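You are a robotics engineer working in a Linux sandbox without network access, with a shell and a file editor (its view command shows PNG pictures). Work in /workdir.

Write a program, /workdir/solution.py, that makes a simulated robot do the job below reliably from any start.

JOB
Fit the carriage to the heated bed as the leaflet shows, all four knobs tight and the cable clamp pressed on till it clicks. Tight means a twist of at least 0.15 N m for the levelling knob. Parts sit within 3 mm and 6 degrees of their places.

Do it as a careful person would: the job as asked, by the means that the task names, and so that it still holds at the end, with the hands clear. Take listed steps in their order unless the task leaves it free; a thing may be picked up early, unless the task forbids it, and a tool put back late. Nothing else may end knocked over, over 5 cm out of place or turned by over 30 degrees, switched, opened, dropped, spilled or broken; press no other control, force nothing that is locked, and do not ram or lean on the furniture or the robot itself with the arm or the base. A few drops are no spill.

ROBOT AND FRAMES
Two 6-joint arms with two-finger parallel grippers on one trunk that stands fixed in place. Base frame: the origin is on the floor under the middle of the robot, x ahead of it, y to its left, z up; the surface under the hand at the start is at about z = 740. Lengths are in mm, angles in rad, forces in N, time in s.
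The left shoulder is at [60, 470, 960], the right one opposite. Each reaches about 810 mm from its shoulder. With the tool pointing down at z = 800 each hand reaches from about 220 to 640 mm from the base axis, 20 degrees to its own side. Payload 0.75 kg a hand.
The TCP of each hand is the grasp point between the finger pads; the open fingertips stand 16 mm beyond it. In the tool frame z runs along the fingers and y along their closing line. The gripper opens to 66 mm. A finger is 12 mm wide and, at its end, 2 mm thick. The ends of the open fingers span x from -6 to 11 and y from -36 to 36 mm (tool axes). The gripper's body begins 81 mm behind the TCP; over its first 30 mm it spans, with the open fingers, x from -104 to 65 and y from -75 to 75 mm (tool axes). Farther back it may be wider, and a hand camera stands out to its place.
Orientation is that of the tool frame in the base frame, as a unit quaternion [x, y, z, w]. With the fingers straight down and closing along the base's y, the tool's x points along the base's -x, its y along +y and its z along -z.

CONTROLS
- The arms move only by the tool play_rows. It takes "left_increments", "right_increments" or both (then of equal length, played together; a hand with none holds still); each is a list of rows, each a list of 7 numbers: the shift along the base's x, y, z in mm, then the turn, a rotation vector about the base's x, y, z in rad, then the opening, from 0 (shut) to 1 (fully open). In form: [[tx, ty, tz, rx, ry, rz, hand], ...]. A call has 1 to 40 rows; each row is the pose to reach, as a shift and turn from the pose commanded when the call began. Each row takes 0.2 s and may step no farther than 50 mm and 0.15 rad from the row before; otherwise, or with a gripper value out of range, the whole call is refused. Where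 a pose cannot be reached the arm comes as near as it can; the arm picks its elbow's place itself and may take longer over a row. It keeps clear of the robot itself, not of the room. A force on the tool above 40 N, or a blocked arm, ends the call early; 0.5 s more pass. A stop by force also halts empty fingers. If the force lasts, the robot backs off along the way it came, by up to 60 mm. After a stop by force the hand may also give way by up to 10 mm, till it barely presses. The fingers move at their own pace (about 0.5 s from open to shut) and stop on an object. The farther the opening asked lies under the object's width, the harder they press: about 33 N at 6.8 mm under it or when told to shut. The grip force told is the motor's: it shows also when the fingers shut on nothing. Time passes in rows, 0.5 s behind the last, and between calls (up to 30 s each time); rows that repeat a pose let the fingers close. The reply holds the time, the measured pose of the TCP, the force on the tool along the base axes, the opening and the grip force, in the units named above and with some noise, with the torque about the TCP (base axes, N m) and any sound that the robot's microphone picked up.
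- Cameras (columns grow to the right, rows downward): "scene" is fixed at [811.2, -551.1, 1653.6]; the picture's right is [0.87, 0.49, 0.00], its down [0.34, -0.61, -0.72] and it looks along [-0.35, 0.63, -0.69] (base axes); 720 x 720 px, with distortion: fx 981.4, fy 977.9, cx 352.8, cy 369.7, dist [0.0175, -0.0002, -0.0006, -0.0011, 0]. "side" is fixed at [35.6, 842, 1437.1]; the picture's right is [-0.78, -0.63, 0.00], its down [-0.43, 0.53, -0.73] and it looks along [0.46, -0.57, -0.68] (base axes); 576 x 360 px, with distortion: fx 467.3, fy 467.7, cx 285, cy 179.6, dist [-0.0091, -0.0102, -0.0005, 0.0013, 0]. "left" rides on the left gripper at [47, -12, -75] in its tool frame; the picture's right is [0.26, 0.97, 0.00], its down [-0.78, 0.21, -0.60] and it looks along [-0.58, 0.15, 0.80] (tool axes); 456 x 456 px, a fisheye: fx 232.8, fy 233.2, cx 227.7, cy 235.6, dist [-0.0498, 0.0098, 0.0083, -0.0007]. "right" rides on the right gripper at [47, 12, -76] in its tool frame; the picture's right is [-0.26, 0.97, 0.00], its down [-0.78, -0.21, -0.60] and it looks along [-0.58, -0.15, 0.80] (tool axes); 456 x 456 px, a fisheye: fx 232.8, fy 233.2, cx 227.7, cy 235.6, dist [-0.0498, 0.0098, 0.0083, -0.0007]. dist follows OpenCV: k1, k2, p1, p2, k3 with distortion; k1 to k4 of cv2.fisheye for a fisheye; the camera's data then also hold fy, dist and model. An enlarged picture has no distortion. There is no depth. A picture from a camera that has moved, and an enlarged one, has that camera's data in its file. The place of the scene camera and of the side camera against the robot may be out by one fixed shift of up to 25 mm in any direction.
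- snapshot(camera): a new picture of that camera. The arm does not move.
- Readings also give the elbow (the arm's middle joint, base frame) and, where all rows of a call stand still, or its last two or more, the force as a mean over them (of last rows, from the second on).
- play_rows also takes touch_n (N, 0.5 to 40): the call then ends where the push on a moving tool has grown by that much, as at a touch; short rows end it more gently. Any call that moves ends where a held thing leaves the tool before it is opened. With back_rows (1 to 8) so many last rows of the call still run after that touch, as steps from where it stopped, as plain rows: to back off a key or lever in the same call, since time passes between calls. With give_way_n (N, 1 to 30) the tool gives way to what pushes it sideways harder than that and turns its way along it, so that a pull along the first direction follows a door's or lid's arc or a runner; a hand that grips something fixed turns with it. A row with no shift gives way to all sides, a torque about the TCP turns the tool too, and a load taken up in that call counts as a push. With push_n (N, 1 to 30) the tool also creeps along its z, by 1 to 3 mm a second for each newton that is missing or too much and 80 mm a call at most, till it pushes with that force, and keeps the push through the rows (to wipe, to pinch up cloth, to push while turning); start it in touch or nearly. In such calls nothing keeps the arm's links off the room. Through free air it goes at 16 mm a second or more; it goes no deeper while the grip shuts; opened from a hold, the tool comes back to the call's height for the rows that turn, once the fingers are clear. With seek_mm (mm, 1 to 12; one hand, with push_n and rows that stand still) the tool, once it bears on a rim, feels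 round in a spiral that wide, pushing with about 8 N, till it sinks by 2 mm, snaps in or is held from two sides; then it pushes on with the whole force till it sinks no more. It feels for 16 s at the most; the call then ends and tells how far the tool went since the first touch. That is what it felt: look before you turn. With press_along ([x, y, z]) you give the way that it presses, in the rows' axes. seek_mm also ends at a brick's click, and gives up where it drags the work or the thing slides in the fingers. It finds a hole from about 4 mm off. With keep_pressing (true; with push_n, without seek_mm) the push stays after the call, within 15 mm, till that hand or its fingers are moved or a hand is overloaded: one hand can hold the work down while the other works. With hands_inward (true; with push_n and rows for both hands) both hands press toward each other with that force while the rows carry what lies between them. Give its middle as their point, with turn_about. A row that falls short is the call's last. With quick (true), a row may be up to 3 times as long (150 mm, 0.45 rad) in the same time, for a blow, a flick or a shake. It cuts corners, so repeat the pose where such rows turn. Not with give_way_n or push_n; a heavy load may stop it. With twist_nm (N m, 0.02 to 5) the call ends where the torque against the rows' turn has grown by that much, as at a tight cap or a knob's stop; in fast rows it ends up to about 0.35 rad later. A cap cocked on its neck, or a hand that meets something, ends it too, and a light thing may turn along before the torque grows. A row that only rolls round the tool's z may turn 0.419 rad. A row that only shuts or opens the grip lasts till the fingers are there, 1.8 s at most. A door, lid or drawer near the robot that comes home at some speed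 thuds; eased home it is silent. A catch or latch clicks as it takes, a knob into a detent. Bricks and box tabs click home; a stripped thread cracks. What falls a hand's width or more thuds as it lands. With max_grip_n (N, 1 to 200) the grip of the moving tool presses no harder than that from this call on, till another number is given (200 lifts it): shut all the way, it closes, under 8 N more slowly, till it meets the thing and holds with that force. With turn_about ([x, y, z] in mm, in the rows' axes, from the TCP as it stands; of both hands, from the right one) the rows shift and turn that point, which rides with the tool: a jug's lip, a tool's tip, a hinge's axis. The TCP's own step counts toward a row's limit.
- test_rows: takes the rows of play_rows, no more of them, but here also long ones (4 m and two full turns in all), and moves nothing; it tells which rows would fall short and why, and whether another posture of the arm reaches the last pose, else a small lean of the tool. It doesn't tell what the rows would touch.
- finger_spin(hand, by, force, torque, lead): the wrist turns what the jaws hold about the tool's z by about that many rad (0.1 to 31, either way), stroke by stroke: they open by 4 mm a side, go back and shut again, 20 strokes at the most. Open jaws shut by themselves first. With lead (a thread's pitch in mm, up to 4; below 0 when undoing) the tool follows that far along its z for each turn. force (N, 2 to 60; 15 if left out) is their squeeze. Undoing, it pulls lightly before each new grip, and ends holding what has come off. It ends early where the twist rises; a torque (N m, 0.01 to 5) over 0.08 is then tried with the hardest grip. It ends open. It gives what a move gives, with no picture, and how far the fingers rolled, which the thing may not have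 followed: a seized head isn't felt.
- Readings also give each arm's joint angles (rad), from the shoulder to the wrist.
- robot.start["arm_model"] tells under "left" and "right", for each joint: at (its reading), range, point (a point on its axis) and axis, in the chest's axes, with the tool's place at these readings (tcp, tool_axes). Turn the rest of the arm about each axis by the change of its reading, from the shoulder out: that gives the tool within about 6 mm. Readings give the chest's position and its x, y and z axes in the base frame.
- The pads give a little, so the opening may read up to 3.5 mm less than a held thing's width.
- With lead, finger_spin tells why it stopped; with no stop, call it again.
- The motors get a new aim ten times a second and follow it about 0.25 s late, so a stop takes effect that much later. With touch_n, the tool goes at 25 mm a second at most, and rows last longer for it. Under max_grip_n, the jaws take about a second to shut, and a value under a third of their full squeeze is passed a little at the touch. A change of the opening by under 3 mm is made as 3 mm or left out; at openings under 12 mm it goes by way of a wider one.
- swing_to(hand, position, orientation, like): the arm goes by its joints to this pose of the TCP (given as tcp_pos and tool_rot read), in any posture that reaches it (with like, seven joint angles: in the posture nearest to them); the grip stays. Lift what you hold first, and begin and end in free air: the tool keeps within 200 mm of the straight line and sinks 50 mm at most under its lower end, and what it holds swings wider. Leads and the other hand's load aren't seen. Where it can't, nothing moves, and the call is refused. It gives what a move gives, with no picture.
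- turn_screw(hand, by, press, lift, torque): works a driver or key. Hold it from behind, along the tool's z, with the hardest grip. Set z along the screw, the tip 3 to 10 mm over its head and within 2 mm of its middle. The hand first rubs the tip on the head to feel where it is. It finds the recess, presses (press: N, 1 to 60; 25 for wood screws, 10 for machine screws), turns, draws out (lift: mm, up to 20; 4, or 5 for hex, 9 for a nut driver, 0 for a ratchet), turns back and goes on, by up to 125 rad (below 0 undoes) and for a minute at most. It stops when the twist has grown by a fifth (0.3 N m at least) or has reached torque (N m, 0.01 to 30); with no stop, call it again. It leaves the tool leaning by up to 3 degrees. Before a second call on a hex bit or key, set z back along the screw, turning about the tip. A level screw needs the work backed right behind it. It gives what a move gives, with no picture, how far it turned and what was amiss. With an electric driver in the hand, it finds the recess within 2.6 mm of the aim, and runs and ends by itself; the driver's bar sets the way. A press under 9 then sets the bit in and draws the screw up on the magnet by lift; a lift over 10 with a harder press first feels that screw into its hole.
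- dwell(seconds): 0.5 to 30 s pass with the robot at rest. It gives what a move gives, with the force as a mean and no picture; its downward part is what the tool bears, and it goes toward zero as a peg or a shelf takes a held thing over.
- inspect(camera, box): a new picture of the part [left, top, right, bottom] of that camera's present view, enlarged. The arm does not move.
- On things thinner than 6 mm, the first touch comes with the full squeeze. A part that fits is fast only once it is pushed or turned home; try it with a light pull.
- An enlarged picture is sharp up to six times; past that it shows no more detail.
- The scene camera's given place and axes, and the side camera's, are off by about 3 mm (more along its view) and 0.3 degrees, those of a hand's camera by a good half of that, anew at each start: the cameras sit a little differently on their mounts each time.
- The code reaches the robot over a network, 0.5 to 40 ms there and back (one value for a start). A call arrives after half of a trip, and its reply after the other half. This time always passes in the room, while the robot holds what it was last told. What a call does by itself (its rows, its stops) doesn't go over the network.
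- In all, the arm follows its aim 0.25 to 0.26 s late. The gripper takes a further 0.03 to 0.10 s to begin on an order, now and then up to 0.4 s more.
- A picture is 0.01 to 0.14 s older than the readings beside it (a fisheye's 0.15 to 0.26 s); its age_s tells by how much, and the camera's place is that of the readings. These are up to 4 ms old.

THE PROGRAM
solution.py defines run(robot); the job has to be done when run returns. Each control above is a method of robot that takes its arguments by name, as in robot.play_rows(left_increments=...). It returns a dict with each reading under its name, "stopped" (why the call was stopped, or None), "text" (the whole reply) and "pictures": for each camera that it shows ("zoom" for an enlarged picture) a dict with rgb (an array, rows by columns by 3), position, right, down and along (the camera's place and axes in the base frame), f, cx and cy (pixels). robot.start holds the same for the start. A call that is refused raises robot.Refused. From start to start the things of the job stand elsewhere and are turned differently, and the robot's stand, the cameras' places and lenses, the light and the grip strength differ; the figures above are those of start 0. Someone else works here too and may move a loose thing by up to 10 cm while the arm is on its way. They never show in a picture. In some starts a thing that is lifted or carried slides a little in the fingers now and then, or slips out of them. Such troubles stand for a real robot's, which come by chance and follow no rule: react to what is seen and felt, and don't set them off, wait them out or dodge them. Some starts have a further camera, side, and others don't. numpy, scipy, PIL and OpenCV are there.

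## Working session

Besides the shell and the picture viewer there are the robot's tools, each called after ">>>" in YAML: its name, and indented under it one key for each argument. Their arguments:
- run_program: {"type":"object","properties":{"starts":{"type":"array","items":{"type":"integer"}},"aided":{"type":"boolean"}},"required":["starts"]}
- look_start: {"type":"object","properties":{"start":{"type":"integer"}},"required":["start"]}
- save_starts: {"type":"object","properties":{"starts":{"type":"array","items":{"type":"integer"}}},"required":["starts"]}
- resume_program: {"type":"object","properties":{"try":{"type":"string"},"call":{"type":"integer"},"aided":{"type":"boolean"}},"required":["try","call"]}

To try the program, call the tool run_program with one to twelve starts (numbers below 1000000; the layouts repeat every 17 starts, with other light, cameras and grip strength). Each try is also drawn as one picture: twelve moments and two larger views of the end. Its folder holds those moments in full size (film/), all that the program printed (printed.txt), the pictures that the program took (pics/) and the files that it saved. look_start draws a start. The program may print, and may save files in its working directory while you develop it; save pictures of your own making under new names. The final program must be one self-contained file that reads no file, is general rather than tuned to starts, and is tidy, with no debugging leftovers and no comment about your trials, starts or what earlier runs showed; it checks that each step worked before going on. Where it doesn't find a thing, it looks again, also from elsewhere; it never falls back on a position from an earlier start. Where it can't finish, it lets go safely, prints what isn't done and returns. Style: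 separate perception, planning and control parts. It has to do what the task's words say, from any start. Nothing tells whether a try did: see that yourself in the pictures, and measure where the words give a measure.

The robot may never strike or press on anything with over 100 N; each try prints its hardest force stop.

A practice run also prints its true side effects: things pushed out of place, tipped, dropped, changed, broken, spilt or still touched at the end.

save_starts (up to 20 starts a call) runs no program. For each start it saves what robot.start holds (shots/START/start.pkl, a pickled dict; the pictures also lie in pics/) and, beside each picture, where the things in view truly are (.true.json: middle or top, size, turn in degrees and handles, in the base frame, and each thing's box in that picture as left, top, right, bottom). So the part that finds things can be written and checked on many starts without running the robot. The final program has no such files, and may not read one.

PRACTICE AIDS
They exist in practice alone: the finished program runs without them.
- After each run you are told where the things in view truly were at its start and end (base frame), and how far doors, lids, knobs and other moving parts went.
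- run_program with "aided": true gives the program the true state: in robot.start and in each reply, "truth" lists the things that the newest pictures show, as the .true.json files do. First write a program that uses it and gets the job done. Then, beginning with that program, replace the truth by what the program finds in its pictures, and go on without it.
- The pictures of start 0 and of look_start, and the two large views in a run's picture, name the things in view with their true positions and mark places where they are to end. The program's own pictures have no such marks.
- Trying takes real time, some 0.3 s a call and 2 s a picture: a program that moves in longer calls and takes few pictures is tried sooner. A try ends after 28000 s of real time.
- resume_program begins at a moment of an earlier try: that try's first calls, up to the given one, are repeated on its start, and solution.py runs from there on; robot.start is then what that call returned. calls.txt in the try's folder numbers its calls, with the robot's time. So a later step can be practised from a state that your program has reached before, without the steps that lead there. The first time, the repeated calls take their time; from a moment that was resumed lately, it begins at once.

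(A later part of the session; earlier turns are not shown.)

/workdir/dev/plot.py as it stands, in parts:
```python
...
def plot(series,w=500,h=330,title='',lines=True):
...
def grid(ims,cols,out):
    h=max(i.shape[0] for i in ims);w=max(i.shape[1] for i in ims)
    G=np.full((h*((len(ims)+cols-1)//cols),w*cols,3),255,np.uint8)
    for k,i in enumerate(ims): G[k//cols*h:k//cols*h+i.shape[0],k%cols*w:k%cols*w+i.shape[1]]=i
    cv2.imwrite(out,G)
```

```bash
cd /workdir && cat src/40_kinematics.py src/60_arm.py
```

```text
# =============================================================================
# Planning: the arm's joints and their calibration
# =============================================================================

JOINTS = [0, 1, 3, 4, 5, 6]
LIMIT_MARGINS = np.array([0.1, 0.1, 0.4, 1.6, 0.1, 0.15])
LEVER = np.array([1.0, 1.0, 1.0, 200.0, 200.0, 200.0])


class Chain:
    """One arm's six joints, as the robot describes them."""

    def __init__(self, model, chest):
        axes = np.array(model["axis"])[JOINTS] @ chest[:3, :3].T
        self.axes = axes / length(axes)[:, None]
        self.points = apply(chest, np.array(model["point"])[JOINTS])
        self.home = np.array(model["at"])[JOINTS]
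        self.limits = np.array(model["range"])[JOINTS]
        self.tool = chest @ pose(model["tcp"], Rotation.from_matrix(np.array(model["tool_axes"]).T).as_matrix())

    def links(self, joints):
        """How each link has moved from the described posture."""
        links = [np.eye(4)]
        for axis, point, angle in zip(self.axes, self.points, joints - self.home):
            turn = rotation(axis * angle)
            links.append(links[-1] @ pose(point - turn @ point, turn))
        return np.array(links[1:])

    def forward(self, joints):
        return self.links(joints)[-1] @ self.tool

    def slopes(self, joints):
        """The tool's pose, and its shift and turn by each joint."""
        links = self.links(joints)
        tool = links[-1] @ self.tool
        axes = np.einsum("nij,nj->ni", links[:, :3, :3], self.axes)
        points = np.einsum("nij,nj->ni", links[:, :3, :3], self.points) + links[:, :3, 3]
        return tool, np.c_[np.cross(axes, tool[:3, 3] - points), axes].T

    def solve(self, target, joints):
        """The joints that come nearest to `target`, starting from `joints`."""
        for _ in range(25):
            tool, slopes = self.slopes(joints)
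            error, slopes = difference(target, tool) * LEVER, slopes * LEVER[:, None]
            if np.abs(error).max() < 0.003:
                break
            step = np.linalg.solve(slopes.T @ slopes + 4 * np.eye(6), slopes.T @ error)
            joints = joints + step * min(1.0, 0.5 / np.abs(step).max())
        return joints

    def posture(self, target):
        """Joints for `target`, elbow up and well inside their limits, or None."""
        shoulder = self.points[1]
        wrist = target[:3, 3] - target[:3, 2] * length(self.tool[:3, 3] - self.points[4]) - shoulder
        if length(wrist) > length(self.points[2] - shoulder) + length(self.points[4] - self.points[2]):
            return None
        seed = np.array([np.arctan2(wrist[1], wrist[0]) * self.axes[0, 2], 0.5, 1.2, 0.0, 1.2, 0.0])
        tool, slopes = self.slopes(seed)
        seed[5] = difference(target, tool)[3:] @ slopes[3:, 5]
        joints = self.solve(target, seed)
        joints[5] = wrapped(joints[5])
        inside = np.minimum(joints - self.limits[:, 0], self.limits[:, 1] - joints) > LIMIT_MARGINS
        return joints if inside.all() and length(difference(target, self.forward(joints)) * LEVER) < 0.1 else None


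Sight = namedtuple("Sight", "joints placed spread")


def whitener(sight):
    """Weights for the error of a pose in the camera frame, allowing for the arm's own play."""
    swing = np.eye(6)
    swing[:3, 3:] = np.cross(np.eye(3), sight.placed[:3, 3]).T
    play = swing @ np.diag([0.5] * 3 + [0.0025] * 3) ** 2 @ swing.T
    return np.linalg.inv(np.linalg.cholesky(sight.spread + play))


class Calibration:
    """What the motors do not tell: the joints' zero errors and the camera's true seat."""

    SPREADS = np.array([0.04] * 6 + [1.5] * 3 + [0.003] * 3)

    def __init__(self, chain, mount):
        self.chain, self.given_mount = chain, mount
        self.errors = np.zeros(12)

    @property
    def offsets(self):
        return self.errors[:6]

    @property
    def mount(self):
        return moved(self.given_mount, self.errors[6:])

    def tool(self, joints):
        return self.chain.forward(joints + self.offsets)

    def camera(self, joints):
        return self.tool(joints) @ self.mount

    def adjust(self, sights, bed, doubt):
        """Fit the errors to sights of the bed, which lies flat within `doubt` mm of `bed`.

        Returns the bed's pose and each sight's misfit in sigmas.
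        """
        weights = [whitener(sight) for sight in sights]
        spreads = np.r_[self.SPREADS, doubt, doubt, 1.0, doubt / 200]

        def lying(values):
            return moved(standing(bed[:2, 3], yaw_of(bed)), np.r_[values[12:15], 0, 0, values[15]])

        def misfits(scaled):
            self.errors = (scaled * spreads)[:12]
            flat = lying(scaled * spreads)
            return np.array([weight @ difference(sight.placed, inverse(self.camera(sight.joints)) @ flat)
                             for sight, weight in zip(sights, weights)])

        start = np.r_[self.errors, np.zeros(4)] / spreads
        best = least_squares(lambda scaled: np.r_[misfits(scaled).ravel(), scaled], start,
                             loss="soft_l1", f_scale=2.0).x
        return lying(best * spreads), length(misfits(best))


# =============================================================================
# Control: one arm
# =============================================================================

# A joint rests off its command by its sag, give or take its friction (rad).
SAG = np.array([0, -8, -13, 0, 0, 0]) * 1e-3
FRICTION = np.array([5, 20, 9, 7, 7, 7]) * 1e-3


class Trouble(Exception):
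    """A step did not work; it may be tried again."""


class Arm:
    """An arm that is steered by where its tool truly is."""

    def __init__(self, robot, side):
        self.robot, self.side = robot, side
        start = robot.start
        chest = pose(start["chest position"], np.array(start["chest axes"], float).T)
        self.chain = Chain(start["arm_model"][side], chest)
        self._read(start)
        self.aim = self.chain.forward(self.joints)
        self.opening = FULL_OPENING
        self.calibration = Calibration(self.chain, inverse(self.aim) @ camera_pose(start["pictures"][side]))

    # Readings

    def _read(self, reply):
        """Take in a reply; the tool's finer reading refines the rounded joint angles."""
        self.reply = reply
        self.width = reply[self.side + "_grip_width"]
        joints = np.array(reply[self.side + "_joint angles"])[JOINTS]
        told = pose(reply[self.side + "_tcp_pos"], Rotation.from_quat(reply[self.side + "_tool_rot"]).as_matrix())
        tool, slopes = self.chain.slopes(joints)
        sigmas = np.array([0.05] * 3 + [6e-4] * 3 + [3e-4] * 6)
        self.joints = joints + np.linalg.lstsq(np.vstack([slopes, np.eye(6)]) / sigmas[:, None],
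                                               np.r_[difference(told, tool), np.zeros(6)] / sigmas, rcond=None)[0]

    @property
    def tool(self):
        return self.calibration.tool(self.joints)

    @property
    def lag(self):
        return self.chain.solve(self.aim, self.joints) - self.joints

    def posture(self, target):
        joints = self.chain.posture(target)
        return None if joints is None else joints - self.calibration.offsets

    # Pictures

    def _view(self, picture, bodies):
        told = camera_pose(picture) @ inverse(self.calibration.given_mount)
        self.joints = self.chain.solve(told, self.joints)
        camera = self.calibration.camera(self.joints)
        fingers = [apply(self.tool, hull) for hull in finger_hulls(self.width)]
        return View(picture, camera, [apply(inverse(camera), hull) for hull in fingers + list(bodies)])

    def look(self, bodies=()):
        """The hand camera's whole view; `bodies` are known to stand in its way."""
        return self._view(self.robot.snapshot(camera=self.side)["pictures"][self.side], bodies)

    def look_closely(self, view, points, bodies=()):
        """An enlargement of the part of `view` that holds `points`."""
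        pixels = np.clip(view.project(points), 0, view.size)
        half = np.clip(np.ptp(pixels, axis=0).max() / 2, 38, 150)
        middle = np.clip((pixels.min(0) + pixels.max(0)) / 2, half, view.size - half)
        box = [int(value) for value in np.r_[middle - half, middle + half]]
        return self._view(self.robot.inspect(camera=self.side, box=box)["pictures"]["zoom"], bodies)

    # Motion

    def play(self, aims, **options):
        """Command poses, in the motors' own terms."""
        for first in range(0, len(aims), 40):
            rows = [[*map(float, difference(aim, self.aim)), float(self.opening / FULL_OPENING)]
                    for aim in aims[first:first + 40]]
            self._read(self.robot.play_rows(**{self.side + "_increments": rows}, **options))
            self.aim = aims[first:first + 40][-1]
            if self.reply["stopped"] or "out of reach" in self.reply["text"]:
                self.forget_aim()
                return False
        return True

    def forget_aim(self):
        """After a call that set its own aim, assume the usual lag."""
        self.aim = self.chain.forward(self.joints + SAG)

    def move(self, target, speed=150.0):
        """Go straight to `target` through free air, starting and stopping gently."""
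        start, end = self.joints, self.posture(target)
        if end is None:
            raise Trouble("a place is out of reach")
        lag = self.lag
        way = np.clip((end - start) / 0.01, -1, 1)
        end_lag = lag + np.abs(way) * (SAG + 0.7 * FRICTION * np.sign(way) - lag)
        first, last = self.chain.forward(start), self.chain.forward(end)
        turn = np.abs(end - start) @ [1, 0.4, 0.4, 1, 0.4, 1]
        count = int(1.6 * max(length(difference(last, first)[:3]) / (0.2 * speed), turn / 0.13)) + 2
        aims, joints = [], start
        for share in (1 - np.cos(np.linspace(0, np.pi, count + 1)[1:])) / 2:
            waypoint = self.chain.forward(start + share * (end - start))
            waypoint[:3, 3] = first[:3, 3] + share * (last[:3, 3] - first[:3, 3])
            joints = self.chain.solve(waypoint, joints)
            aims.append(self.chain.forward(joints + lag + np.sqrt(share) * (end_lag - lag)))
        if not self.play(aims + aims[-1:]):
            raise Trouble("the arm was stopped on its way")
        self.aim = self.chain.forward(self.joints + np.clip(self.lag, SAG - 1.5 * FRICTION, SAG + 1.5 * FRICTION))

    def nudge(self, step, rows=1, **options):
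        """Shift and turn the aim by `step`."""
        step = np.r_[step, np.zeros(6 - len(step))]
        rows = max(rows, int(length(step[:3]) / 45) + 1, int(length(step[3:]) / 0.14) + 1)
        return self.play([moved(self.aim, step * (row + 1) / rows) for row in range(rows)], **options)

    def settle(self, target, across=0.5, upright=1.5, turn=0.01, tries=12):
        """Correct the aim until the tool rests within these tolerances of `target`."""
        for _ in range(tries):
            error = difference(target, self.tool)
            if length(error[:2]) < across and abs(error[2]) < upright and length(error[3:]) < turn:
                return True
            if not self.nudge(np.clip(error * [0.8, 0.8, 0.8, 0.4, 0.4, 0.6], -8, 8)):
                raise Trouble("the arm met something")
        return False

    def set_opening(self, opening, **options):
        self.opening = float(np.clip(opening, 0, FULL_OPENING))
        self.play([self.aim] * 2, **options)
```

```bash
cd /workdir && cat dev/hooks_rec.py dev/x_common.py dev/e6.py dev/load.py dev/hooks_vis.py
```

```text
import pickle, time, traceback
np.set_printoptions(precision=2,suppress=True,linewidth=200)
class Rec:
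    def __init__(s,robot):
        s.robot=robot; s.start=robot.start; s.Refused=robot.Refused; s.log=[]; s.truth=robot.start.get('truth'); s.keep('start',{},robot.start)
    def keep(s,n,k,r):
        r=dict(r); r['pictures']={c:dict(p,rgb=cv2.imencode('.png',p['rgb'])[1].tobytes()) for c,p in r.get('pictures',{}).items() if c in('left','right','zoom') or n!='start'}
        s.log.append((n,k,r))
    def __getattr__(s,n):
        def f(**k):
            r=getattr(s.robot,n)(**k); s.keep(n,k,r)
            if r.get('truth'): s.truth=r['truth']
            return r
        return f
    def note(s,name,**k): s.log.append(('note',name,k))
    def save(s): pickle.dump(s.log,open('log.pkl','wb'))
def truth_pose(t):
    P=pose(t['centre'],about_z(np.radians(t['yaw']))); P[2,3]=t['foot_top_z'][0]
    return P@pose([0,-13,0]) if t['name']=='heated bed' else P
def run(robot0):
    robot=Rec(robot0)
    try: experiment(robot)
    except Exception: traceback.print_exc(file=__import__('sys').stdout)
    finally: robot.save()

def things(robot,name): return [truth_pose(t) for t in robot.truth if t['name']==name]
def calibrate(robot,arm):
    arm.move(hand([430,290,970]))
    v=arm.look(); f=find_bed(v,.08); sights=[Sight(arm.joints,inverse(v.pose)@f.pose,f.spread)]
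    bed,mis=arm.calibration.adjust(sights,f.pose,30); c=bed[:3,3]
    for k,(d,yaw,tilt) in enumerate((([20,20,150],.9,0),([20,60,120],1.9,0),([-60,170,140],1.5,0),([70,0,110],0,0),([0,0,150],0,.5),([30,-70,110],-1.,0),([-60,-70,110],-2.2,0),([-100,-200,130],-1.8,0),([20,-200,100],-1.2,0.),([60,-220,110],-.8,.5))):
        T=hand(c+d,yaw,tilt)
        if arm.posture(T) is None: print('skip',d); continue
        arm.move(T); v=arm.look(); f=fit_bed([v],bed,10 if k<3 else 4,.05); f=fit_bed([v],f.pose,3,.05)
        print(k,'%.2f %d'%(f.share,f.count),difference(f.pose,bed)*[1,1,1,57,57,57],'miss',difference(arm.tool,T)[:3])
        if f.share>.6 and f.count>80:
            sights.append(Sight(arm.joints,inverse(v.pose)@f.pose,f.spread)); bed,mis=arm.calibration.adjust(sights,bed,30)
    print('misfit',mis,'errors',arm.calibration.errors*([1e3]*6+[1]*3+[1e3]*3),'bed err',difference(bed,things(robot,'heated bed')[0])*[1,1,1,57,57,57])
    robot.note('cal',errors=arm.calibration.errors.copy(),bed=bed)
    return bed
def experiment(robot):
    L=Arm(robot,'left'); R=Arm(robot,'right'); T0=list(robot.truth); S={}
    R.move(hand([260,-400,1020]))
    S['bed']=calibrate(robot,L); fix=S['bed']@inverse([truth_pose(t) for t in T0 if t['name']=='heated bed'][0])
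    D=[1,1,1,57.3,57.3,57.3]
    def say(*a): print('[%d %.0f]'%(len([1 for x in robot.log if x[0]!='note'])-1,L.reply['clock']),*a)
    def tr(name,near):
        c=[t for t in robot.truth if t['name']==name]
        t=min(c,key=lambda t:length(apply(fix,t['centre'])-near)) if c else None
        return t and (t['centre'],t['yaw'],t['tilt'])
    def text(): return L.reply['text'][:L.reply['text'].find('clock')]+' | '.join(l for l in L.reply['text'].split('\n') if 'sound' in l or 'left_ft' in l)
    def zoomfit(v,model,P,size,**k):
        views=[L.look_closely(v,apply(P,box_corners([-size,-size,0],[size,size,18])))]+([v] if size>30 else [])
        f=fit_pose(views,model,P,[5,3,2,1,.6],**k); robot.note('fit',P=f.pose,tag=model.__name__,views=[(x.pose,x.shadows) for x in ([v,views[0]])]); return f
    def pick(name,model,size,width,tip,yaw_rel=None,margin=14):
        L.move(hand([400,150,930]) if name!='bed carriage' else hand([400,450,930])); L.look()
        c=[fix@P for P in things(robot,name) if name=='bed carriage' or length(P[:2,3]-(inverse(fix)@S['bed'])[:2,3])>115]
        P=min(c,key=lambda P:length(P[:2,3]-[60,470]))
        others=[apply(fix,t['centre']) for t in robot.truth if 5<length(apply(fix,t['centre'])[:2]-P[:2,3])<80]
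        yaw=yaw_of(P)+yaw_rel if yaw_rel is not None else max(np.arange(-1.5,1.5,.2),key=lambda y:min([99]+[length(o[:2]-P[:2,3]-s*28*about_z(y)[:2,1]) for o in others for s in(1,-1)])-abs(y))
        for tilt in (0,.1,.2,.3,.4,.5):
            if yaw_rel is None and tilt: yaw=np.arctan2(P[1,3]-470,P[0,3]-60)
            G=lambda P:hand(P[:3,3]+[0,0,tip]+(16*np.cos(tilt)+6*np.sin(tilt))*UP-about_z(yaw)[:,0]*9*np.sin(tilt),yaw,tilt)
            if L.posture(shifted(G(P),about_z(yaw)[:,0]*4)) is not None: break
        L.opening=width+margin; L.move(shifted(G(P),[0,0,55])); L.settle(shifted(G(P),[0,0,50]),2,4,.03); v=L.look()
        P=min([fix@X for X in things(robot,name)],key=lambda X:length(X[:3,3]-P[:3,3]))
        f=zoomfit(v,model,P,size,lean=.003,spin=.1); say('pick',name,'tilt',tilt,'%.2f %d'%(f.share,f.count),difference(f.pose,P)*D); P=f.pose
        if yaw_rel is not None: yaw=yaw_of(P)+yaw_rel
        L.move(shifted(G(P),[0,0,25]),60); L.settle(shifted(G(P),[0,0,22]),.7,4,.015); L.move(shifted(G(P),[0,0,3]),40); L.settle(G(P),.8,1,.015)
        say(' at',difference(L.tool,G(P))*D); held=inverse(L.tool)@P; held[1,3]=0
        L.set_opening(0); say(' width',L.width,L.reply['left_grasp_force'],difference(L.tool,G(P))*D)
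        f=zoomfit(L.look(),model,L.tool@held,size,lean=.03,spin=.1); say(' in hand','%.2f %d'%(f.share,f.count),difference(inverse(L.tool)@f.pose,held)*D,held[:3,3]); held=inverse(L.tool)@f.pose
        L.move(shifted(L.tool,[0,0,55]),80); say(' lifted',L.width,text())
        return held
    def place(name,model,size,held,site,tipz,yaw,round_=True):
        def goal(h):
            g=S['bed']@pose([site[0],site[1],h]); 
            if round_:
                for d in(0,.3,-.3,.6,-.6):
                    T=g@inverse(held); tz=T[:3,1]; g2=g@pose(axes=about_z(yaw+d-np.arctan2(-tz[0],tz[1])))
                    if L.posture(g2@inverse(held)) is not None: return g2
            return g
        hover=tipz+3
        L.move(shifted(goal(hover)@inverse(held),[0,0,max(20,52-hover)]),120); L.move(shifted(goal(hover)@inverse(held),[0,0,10]),60)
        for it in range(7):
            body=[apply(L.tool@held,np.vstack([ring(size,0),ring(size,18)]))] if size<30 else []
            v=L.look(body); b=fit_bed([v],S['bed'],2,.01); v.shadows=v.shadows[:2]
            f=zoomfit(v,model,L.tool@held,size,lean=.02,spin=.05); h2=inverse(L.tool)@f.pose
            say(' bed %.2f %d'%(b.share,b.count),difference(b.pose,S['bed'])*D,'part %.2f %d'%(f.share,f.count),difference(h2,held)*D); held=h2; S['bed']=b.pose
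            e=difference(goal(hover),f.pose); say('  err',e*D,L.width)
            if length(e[:2])<.45 and abs(e[2])<1.5 and abs(e[5])<.01: break
            L.settle(goal(hover)@inverse(held),.35,1.,.008)
        return goal(hover)@inverse(held),held
    def descend(T,depth,step=1.5):
        z0=L.aim[2,3]-L.tool[2,3]
        for i in range(60):
            e=difference(T,L.tool); lagz=z0-(L.aim[2,3]-L.tool[2,3]); print('    d %.1f lat'%e[2],e[:2],'lag %.1f'%lagz,L.reply['left_ft_force'],text() if 'sound' in L.reply['text'] and 'none' not in L.reply['text'] else '')
            if e[2]>depth or lagz>10: break
            lat=e[:2]*(.8 if e[2]<6 else .5*max(0,1-.5/length(e[:2])))
            L.nudge(np.r_[lat,-(step if e[2]<7 else 4)])
    def release(width):
        L.set_opening(width+14); L.move(shifted(L.tool,[0,0,60]),80); v=L.look(); return v
    bedyaw=yaw_of(S['bed'])
    held=pick('cable clamp',clamp_edges,21,36,4,np.pi/2)
    T,held=place('cable clamp',clamp_edges,21,held,CLAMP_SITE,PIN_TIP,0,False); descend(T,12)
    for F in(8,16,25):
        L.play([L.aim]*8,push_n=F,press_along=[0,0,-1]); L.forget_aim(); say('push',F,difference(T,L.tool)*D,L.reply['text'])
        if 'click' in L.reply['text']: break
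    v=release(36); say(tr('cable clamp',T[:3,3])); zoomfit(v,clamp_edges,S['bed']@pose(CLAMP_SITE),21)
    for stud in STUDS:
        held=pick('silicone spacer',spacer_edges,10,16,4)
        T,held=place('silicone spacer',spacer_edges,10,held,stud,STUD_TIP,np.arctan2(stud[1],stud[0])+bedyaw); descend(T,35)
        v=release(16); say(tr('silicone spacer',T[:3,3])); zoomfit(v,spacer_edges,S['bed']@pose(stud+[0,0,3]),10)
    held=pick('bed carriage',carriage_edges,50,10,10,np.pi/2,10)
    T,held=place('bed carriage',carriage_edges,50,held,[0,0],STUD_TIP+1,0,False); descend(T,20)
    v=release(6); say(tr('bed carriage',T[:3,3])); zoomfit(v,carriage_edges,S['bed']@pose([0,0,21]),50)
    for stud in STUDS[:2]:
        held=pick('levelling knob',knob_edges,21,37,4)
        T,held=place('levelling knob',knob_edges,21,held,stud,STUD_TIP,np.arctan2(stud[1],stud[0])+bedyaw); descend(T,14)
        for i in range(4):
            say('before spin',L.joints); r=robot.finger_spin(hand='left',by=31,force=15,torque=.25,lead=.8); L._read(r); L.forget_aim(); say('spin',difference(T,L.tool)*D,r['text']); L.opening=L.width
            L.look(); say(tr('levelling knob',T[:3,3]),tr('heated bed',T[:3,3]))
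            if 'twist' in r['text'] or 'tight' in r['text']: break
        v=release(37); zoomfit(v,knob_edges,S['bed']@pose(stud+[0,0,25]),21)
    L.move(hand([400,300,1000]))
import glob,pickle,sys,os
sys.path.insert(0,'/workdir/dev')
for f in sorted(glob.glob('/workdir/src/*.py'))+['/workdir/dev/hooks_vis.py']: exec(compile(open(f).read(),f,'exec'))
from plot import *
np.set_printoptions(precision=2,suppress=True,linewidth=200)
def overlay(view, model, P, s=1.3, reach=0.8):
    placed=inverse(view.pose)@P
    im=cv2.resize(np.clip(255*(view.rgb[...,::-1]/255)**.8,0,255).astype(np.uint8),None,fx=s,fy=s,interpolation=cv2.INTER_CUBIC)
    m=match_edges(view,model(inverse(placed)[:3,3]),placed,reach)
    if m is not None:
        e,_=edge_errors(m,placed)
        for u,ok in zip(view.pixels(apply(placed,m.points)),m.found&(abs(e)<3.5)): cv2.circle(im,tuple(map(int,((u+.5)*s-.5)*16)),16,(0,255,0) if ok else (255,0,255),-1,cv2.LINE_AA,4)
    return im

def load_log(d):
    L=pickle.load(open(glob.glob('/workdir/runs/'+d+'*/log.pkl')[0] if not os.path.exists('/workdir/runs/'+d+'/log.pkl') else '/workdir/runs/'+d+'/log.pkl','rb'))
    for n,k,r in L:
        for p in r.get('pictures',{}).values():
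            if isinstance(p['rgb'],bytes): p['rgb']=cv2.imdecode(np.frombuffer(p['rgb'],np.uint8),1)
    return L
def truth_pose(t):
    P=pose(t['centre'],about_z(np.radians(t['yaw']))); P[2,3]=t['foot_top_z'][0]
    return P@pose([0,-13,0]) if t['name']=='heated bed' else P
def show(view,s=1.0):
    return cv2.resize(np.clip(255*(view.rgb[...,::-1]/255)**.8,0,255).astype(np.uint8),None,fx=s,fy=s,interpolation=cv2.INTER_CUBIC)
class Replay:
    """feeds logged replies to an Arm"""
    def __init__(s,L): s.start=L[0][2]
def replay_views(L):
    arms={h:Arm(Replay(L),h) for h in('left','right')}
    for n,k,r in L[1:]:
        if n=='note': continue
        if 'left_tcp_pos' in r:
            for a in arms.values(): a._read(r)
        if n in('snapshot','inspect') and k['camera'] in arms:
            yield arms[k['camera']],list(r['pictures'].values())[0],r
def shots(run):
    L=load_log(run); out=[]; pics=[]
    for n,k,r in L:
        if n in('snapshot','inspect'): pics.append(list(r['pictures'].values())[0])
        if n=='note' and 'views' in r:
            V=[]
            for p,(P,sh) in zip(pics[-len(r['views']):],r['views']):
                v=View(p,P); v.shadows=sh; V.append(v)
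            out.append((r.get('tag',k),r.get('P'),V,r))
    return out
```

View /workdir/start0/pics/000_scene.png

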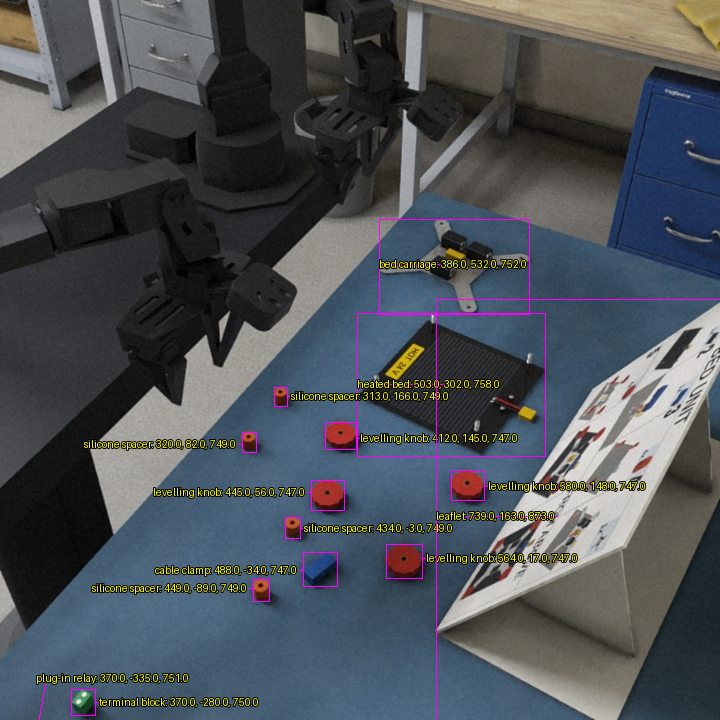

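```bash
cd /workdir && cat dev/e9.py dev/t19.py dev/e8.py; ls runs; ls runs/010_start16 runs/010_start16/pics | head -40; cat shots/0/pics/000_scene.true.json | head -c 1500
```

```text
def experiment(robot):
    L=Arm(robot,'left'); rng=np.random.default_rng(0)
    for P in ([540,215,830],[410,375,830],[400,215,830]):
        T=hand(P,0.3); u=np.r_[np.array(P[:2])-[60,470],0]; u=u/length(u); t=np.cross(UP,u); B=np.array([t,u,UP])
        L.move(shifted(T,[0,0,30])); L.move(T,60); A0=L.aim.copy()
        V={'plain10':[[0,0,15],[0,0,30],[0,0,20],[0,0,10]],
           'side10':[[0,0,15],[7,7,30],[7,7,30],[0,0,30],[0,0,20],[0,0,10]],
           'diag':[[0,0,15],[9,9,30],[9,9,30],[6,6,20],[3,3,10]],
           'onerow':[[0,0,15],[7,7,30],[7,7,30]],
           'slow':[[0,0,15],[7,7,30],[7,7,30],[0,0,30]]+[[0,0,z] for z in(24,18,14,10,8,6,4,2)],
           'short':[[0,0,8],[0,0,8],[0,0,4]]}
        for name,W in V.items():
          for amp in(0,1):
            E=[]
            for i in range(8):
                d=rng.uniform(-1,1,3)*amp; A=shifted(A0,d@B)
                L.play([shifted(A,np.array(w)@B) for w in W]+[A,A,A]); e=difference(L.tool,T); E.append(np.r_[B@e[:3]-d,B@e[3:]*1e3])
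            E=np.array(E)[1:]; print(P[:2],name,amp,'mean',E.mean(0)[:3],'sd',E.std(0))
from load import *
L=load_log('012_start16'); a=Arm(Replay(L),'left'); aim=a.aim.copy(); D=[]
for n,k,r in L[1:]:
    if n!='play_rows': continue
    a._read(r); row=np.array(k['left_increments'][-1][:6]); aim=moved(aim,row)
    F=np.r_[r.get('left_mean force',r['left_ft_force']),np.array(r['left_ft_torque'])*1000]
    tool,J=a.chain.slopes(a.joints); D.append(np.r_[a.chain.solve(aim,a.joints)-a.joints,J.T@F/1000,a.joints])
D=np.array(D); ims=[]
for j in range(6):
    s=slice(3,210); p=np.polyfit(D[s,j],D[s,6+j],1); print(j,p)
    i=range(207); ims.append(plot([(i,D[s,j]*1e3),(i,(D[s,6+j]-p[1])/p[0]*1e3)],1500,250,'j%d'%j)); ims[-1]=np.hstack([ims[-1],plot([(D[s,j]*1e3,D[s,6+j])],400,250,'',False)])
grid(ims,1,'../v/a.png')
def experiment(robot):
    L=Arm(robot,'left'); out={}
    for P in ([540,215,830],[410,375,830]):
        T=hand(P,0.3); u=np.r_[np.array(P[:2])-[60,470],0]; u=u/length(u); t=np.cross(UP,u)
        for name,d in (('tan',t),('rad',u),('down',-UP)):
            for kick in (0,.03):
                L.move(shifted(T,-d*40)); L.move(T,60); L.nudge(d*8); L.nudge(d*4); L.play([L.aim]*3); p0=L.tool; E=[]
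                for i in range(20):
                    A=shifted(L.aim,d*.3)
                    L.play(([A@pose(axes=about_z(kick))] if kick else [])+[A,A]); E.append(difference(L.tool,p0))
                E=np.array(E); out[(P[0],name,kick)]=np.c_[E[:,:3]@np.array([t,u,-UP]).T,E[:,3:]]
            L.move(shifted(T,-d*40)); L.move(T,60); L.nudge(d*8); L.play([L.aim]*3)
            p0=L.tool; E=[]; L.nudge(d*5); E.append(difference(L.tool,p0))
            for i in range(15): L.play([L.aim]); E.append(difference(L.tool,p0))
            E=np.array(E); out[(P[0],name,'creep')]=np.c_[E[:,:3]@np.array([t,u,-UP]).T,E[:,3:]]
    pickle.dump(out,open('out.pkl','wb'))
002_start8
003_start4
004_start4
005_start14
005_start4
006_start11
006_start4
006_start9
007_start1
007_start10
007_start7
008_start7
009_start16
009_start4
010_start16
011_start16
011_start3
012_start16
013_start16
runs/010_start16:
calls.txt
film
film.png
log.pkl
pics
printed.txt
solution.py

runs/010_start16/pics:
000_left.json
000_left.png
000_right.json
000_right.png
000_scene.json
000_scene.png
000_side.json
000_side.png
004_left.json
004_left.png
007_left.json
007_left.png
009_left.json
009_left.png
012_left.json
012_left.png
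015_left.json
015_left.png
018_left.json
018_left.png
021_left.json
021_left.png
023_left.json
023_left.png
026_left.json
026_left.png
028_left.json
028_left.png
031_left.json
031_left.png
{"time_s": 0.0, "things": [{"name": "heated bed", "centre": [503.0, 302.0, 758.0], "size": [180.0, 206.0, 36.0], "yaw": -94.0, "tilt": 0, "foot_top_z": [740.0, 776.0], "box": [357, 313, 545, 456]}, {"name": "bed carriage", "centre": [386.0, 532.0, 752.0], "size": [166.0, 166.0, 25.0], "yaw": -99.0, "tilt": 0, "foot_top_z": [740.0, 765.0], "box": [379, 219, 529, 314]}, {"name": "silicone spacer", "centre": [313.0, 166.0, 749.0], "size": [16.0, 16.0, 18.0], "yaw": -112.0, "tilt": 0, "foot_top_z": [740.0, 758.0], "box": [274, 387, 287, 406]}, {"name": "silicone spacer", "centre": [434.0, -3.0, 749.0], "size": [16.0, 16.0, 18.0], "yaw": -124.0, "tilt": 0, "foot_top_z": [740.0, 758.0], "box": [285, 517, 300, 538]}, {"name": "silicone spacer", "centre": [320.0, 82.0, 749.0], "size": [16.0, 16.0, 18.0], "yaw": -88.0, "tilt": 0, "foot_top_z": [740.0, 758.0], "box": [242, 432, 256, 452]}, {"name": "silicone spacer", "centre": [449.0, -89.0, 749.0], "size": [16.0, 16.0, 18.0], "yaw": -85.0, "tilt": 0, "foot_top_z": [740.0, 758.0], "box": [253, 579, 269, 601]}, {"name": "cable clamp", "centre": [488.0, -34.0, 747.0], "size": [36.0, 16.0, 14.0], "yaw": -107.0, "tilt": 0, "foot_top_z": [740.0, 754.0], "box": [303, 552, 337, 586]}, {"name": "levelling knob", "centre": [412.0, 145.0, 747.0], "size": [37.0, 37.0, 14.0], "yaw": -99.0, "tilt": 0, "foot_top_z": [740.0, 754.0], "box": [325, 422, 356, 449]}, {"name": "levelling knob", "centre": [445.0, 56.0, 747.0], "size": [37.0, 37.0, 14.0], "y
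```

```bash
cd /workdir/dev && cat plot.py t18.py && python3 t18.py && cat ../runs/013_start16/printed.txt | head -40
```

```text
import numpy as np, cv2
COL=[(200,0,0),(0,140,0),(0,0,220),(0,160,200),(160,0,160),(90,90,90),(200,140,0)]
def plot(series,w=500,h=330,title='',lines=True):
    im=np.full((h,w,3),255,np.uint8)
    X=np.concatenate([np.asarray(s[0],float) for s in series]);Y=np.concatenate([np.asarray(s[1],float) for s in series])
    x0,x1,y0,y1=np.nanmin(X),np.nanmax(X)+1e-9,np.nanmin(Y),np.nanmax(Y)+1e-9
    f=lambda x,y:(int(45+(x-x0)/(x1-x0)*(w-55)),int(h-22-(y-y0)/(y1-y0)*(h-45)))
    for t in np.linspace(0,1,5):
        x=x0+t*(x1-x0);y=y0+t*(y1-y0)
        cv2.line(im,f(x,y0),f(x,y1),(225,)*3);cv2.line(im,f(x0,y),f(x1,y),(225,)*3)
        cv2.putText(im,'%.3g'%x,(f(x,y0)[0]-15,h-6),0,.4,(0,0,0));cv2.putText(im,'%.3g'%y,(1,f(x0,y)[1]+4),0,.4,(0,0,0))
    for k,(x,y) in enumerate(series):
        P=[f(a,b) for a,b in zip(x,y) if np.isfinite(b)]
        for i,p in enumerate(P):
            cv2.circle(im,p,2,COL[k%7],-1)
            if i and lines: cv2.line(im,P[i-1],p,COL[k%7])
    cv2.putText(im,title,(50,14),0,.5,(0,0,0)); return im
def grid(ims,cols,out):
    h=max(i.shape[0] for i in ims);w=max(i.shape[1] for i in ims)
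    G=np.full((h*((len(ims)+cols-1)//cols),w*cols,3),255,np.uint8)
    for k,i in enumerate(ims): G[k//cols*h:k//cols*h+i.shape[0],k%cols*w:k%cols*w+i.shape[1]]=i
    cv2.imwrite(out,G)
from load import *
ims=[];ims2=[]
for run in('011_start16','011_start3'):
  D=pickle.load(open('m_%s.pkl'%run,'rb')); n=len(D)//2
  for half in(D[:n],D[n:]):
    for j in range(6):
        d=[x for x in half if x['tag']=='j%d'%j]; q0=half[3]['q'][j]; t0=half[3]['qt'][j]
        A=[(x['aim'][j]-q0)*1e3 for x in d]
        ims.append(plot([(A,[(x['q'][j]-q0)*1e3 for x in d]),(A,[(x['qt'][j]-t0)*1e3 for x in d])],330,280,'j%d'%j))
    E=np.array([difference(x['true'],x['tool']) for x in half]); i=range(len(E))
    ims2.append(plot([(i,E[:,k]) for k in range(3)],990,280,'true-read xyz')); ims2.append(plot([(i,E[:,3+k]*1e3) for k in range(3)],990,280,'rot mrad'))
grid(ims,6,'../v/a.png'); grid(ims2,2,'../v/b.png')
[540, 215] plain10 0 mean [-0.39  3.48  4.89] sd [0.4  1.01 1.47 2.65 0.08 0.3 ]
[540, 215] plain10 1 mean [-0.9   2.69  1.26] sd [0.43 1.54 2.18 4.66 0.09 0.09]
[540, 215] side10 0 mean [0.03 3.11 2.03] sd [0.61 1.09 1.58 2.93 0.12 0.41]
[540, 215] side10 1 mean [0.51 2.11 1.27] sd [0.6  0.81 1.8  3.23 0.21 0.4 ]
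[540, 215] diag 0 mean [0.65 2.11 0.1 ] sd [0.55 1.29 1.45 4.01 0.17 0.23]
[540, 215] diag 1 mean [ 0.65  1.91 -0.54] sd [0.8  0.97 1.4  4.07 0.25 0.36]
[540, 215] onerow 0 mean [ 0.75  2.19 -0.59] sd [1.73 2.66 3.66 7.07 0.15 0.61]
[540, 215] onerow 1 mean [-0.01  1.87 -0.28] sd [0.96 1.53 2.69 4.96 0.19 0.63]
[540, 215] slow 0 mean [-0.2   2.02  0.46] sd [0.43 0.62 0.81 1.64 0.1  0.43]
[540, 215] slow 1 mean [-0.37  2.63  1.88] sd [0.5  0.66 1.47 3.04 0.13 0.45]
[540, 215] short 0 mean [-0.73  2.07  1.54] sd [0.24 0.35 0.87 2.22 0.19 0.44]
[540, 215] short 1 mean [-1.33  1.2   0.12] sd [0.53 0.41 0.81 2.36 0.13 0.37]
[410, 375] plain10 0 mean [2.05 1.92 6.94] sd [0.78 0.79 0.75 0.29 0.17 0.26]
[410, 375] plain10 1 mean [1.44 1.86 6.74] sd [0.34 0.5  0.55 0.61 0.15 0.5 ]
[410, 375] side10 0 mean [2.23 2.63 7.75] sd [0.61 0.8  0.75 0.74 0.15 0.15]
[410, 375] side10 1 mean [2.32 1.85 7.85] sd [0.65 0.68 0.42 0.32 0.19 0.42]
[410, 375] diag 0 mean [2.68 0.89 7.12] sd [0.34 1.12 1.02 1.02 0.16 0.52]
[410, 375] diag 1 mean [2.89 1.51 7.32] sd [0.71 0.67 0.58 1.02 0.13 0.29]
[410, 375] onerow 0 mean [2.63 1.78 7.53] sd [1.01 1.48 1.15 0.39 0.15 0.38]
[410, 375] onerow 1 mean [3.69 2.19 7.04] sd [1.09 1.09 1.52 0.39 0.11 0.5 ]
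[410, 375] slow 0 mean [2.03 1.64 6.79] sd [0.28 0.6  0.64 1.09 0.15 0.24]
[410, 375] slow 1 mean [2.18 1.59 6.79] sd [0.19 0.81 0.54 0.55 0.18 0.45]
[410, 375] short 0 mean [2.24 0.39 5.46] sd [0.17 0.37 0.4  1.67 0.14 0.1 ]
[410, 375] short 1 mean [ 1.7  -0.98  4.33] sd [0.44 0.51 0.54 1.34 0.14 0.35]
[400, 215] plain10 0 mean [-1.26  0.42  3.66] sd [0.35 1.12 0.39 0.6  0.12 0.24]
[400, 215] plain10 1 mean [-1.02  0.74  3.55] sd [0.26 0.99 0.57 0.45 0.09 0.65]
[400, 215] side10 0 mean [0.02 0.5  3.59] sd [0.29 0.77 0.5  0.32 0.34 0.61]
[400, 215] side10 1 mean [-0.55  0.55  3.53] sd [0.7  0.53 0.71 0.49 0.13 0.46]
[400, 215] diag 0 mean [ 0.02 -0.45  1.81] sd [0.74 0.78 0.6  2.62 0.18 0.45]
[400, 215] diag 1 mean [-0.04  0.23  3.02] sd [0.93 1.27 1.6  3.87 0.25 0.49]
[400, 215] onerow 0 mean [0.3  0.01 2.95] sd [0.96 0.68 0.85 1.84 0.2  0.71]
[400, 215] onerow 1 mean [-1.    0.94  2.89] sd [1.07 1.65 1.47 4.03 0.16 0.45]
[400, 215] slow 0 mean [-0.16  0.26  3.84] sd [0.56 0.32 0.44 0.45 0.14 0.53]
[400, 215] slow 1 mean [-0.72  0.44  3.57] sd [0.46 0.35 0.38 1.   0.11 0.43]
[400, 215] short 0 mean [-1.16 -1.24  1.76] sd [0.17 0.2  0.1  0.95 0.14 0.37]
[400, 215] short 1 mean [-0.57 -1.86  0.78] sd [0.62 0.82 0.55 2.37 0.09 0.62]
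```

View /workdir/v/a.png

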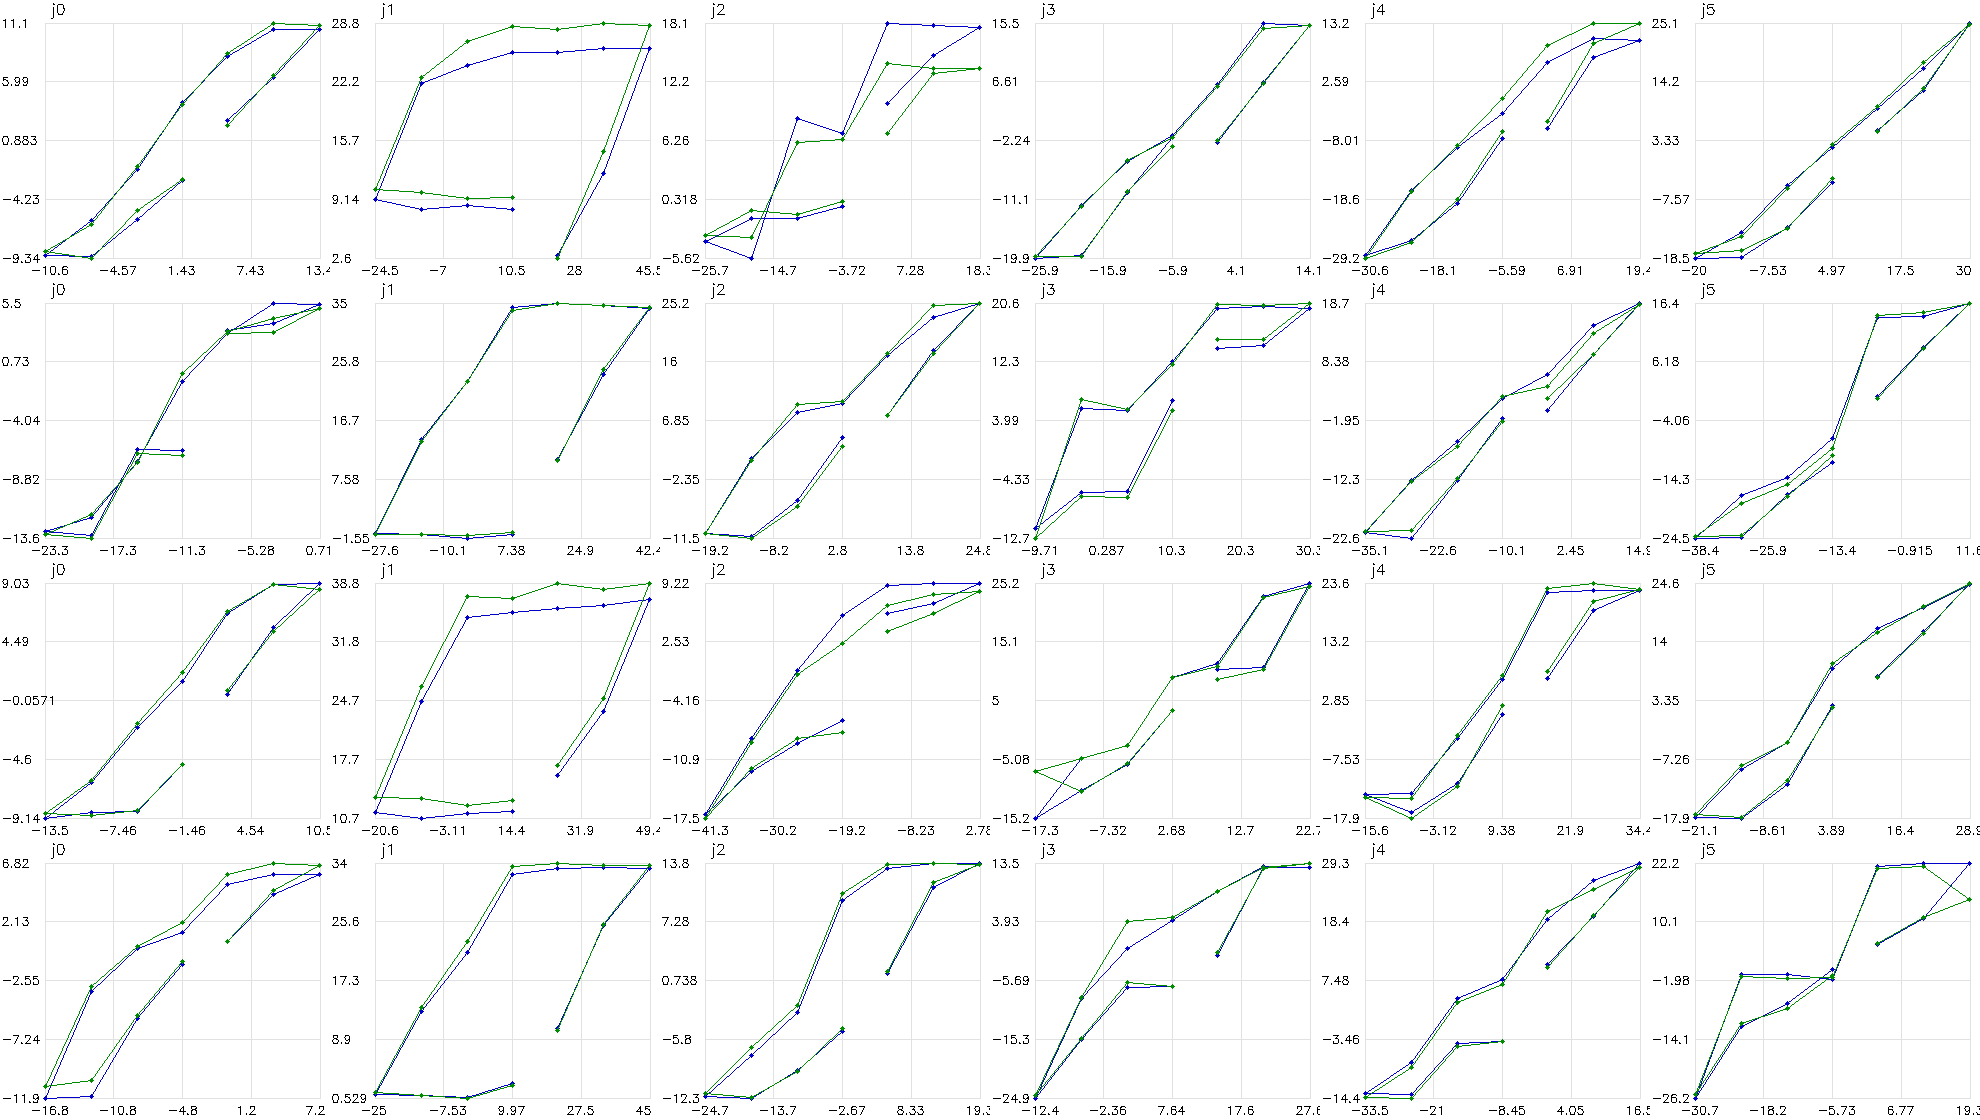

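```bash
cd /workdir/dev && ls ../runs/012_start16 && cat > t20.py <<'E'
from load import *
out=pickle.load(open('../runs/012_start16/out.pkl','rb')); ims=[]
for k,E in out.items():
    i=range(len(E)); ims.append(plot([(i,E[:,c]) for c in range(3)],330,260,str(k)))
grid(ims,6,'../v/a.png')
E
python3 t20.py
```

```text
calls.txt
film
film.png
log.pkl
out.pkl
pics
printed.txt
solution.py
```

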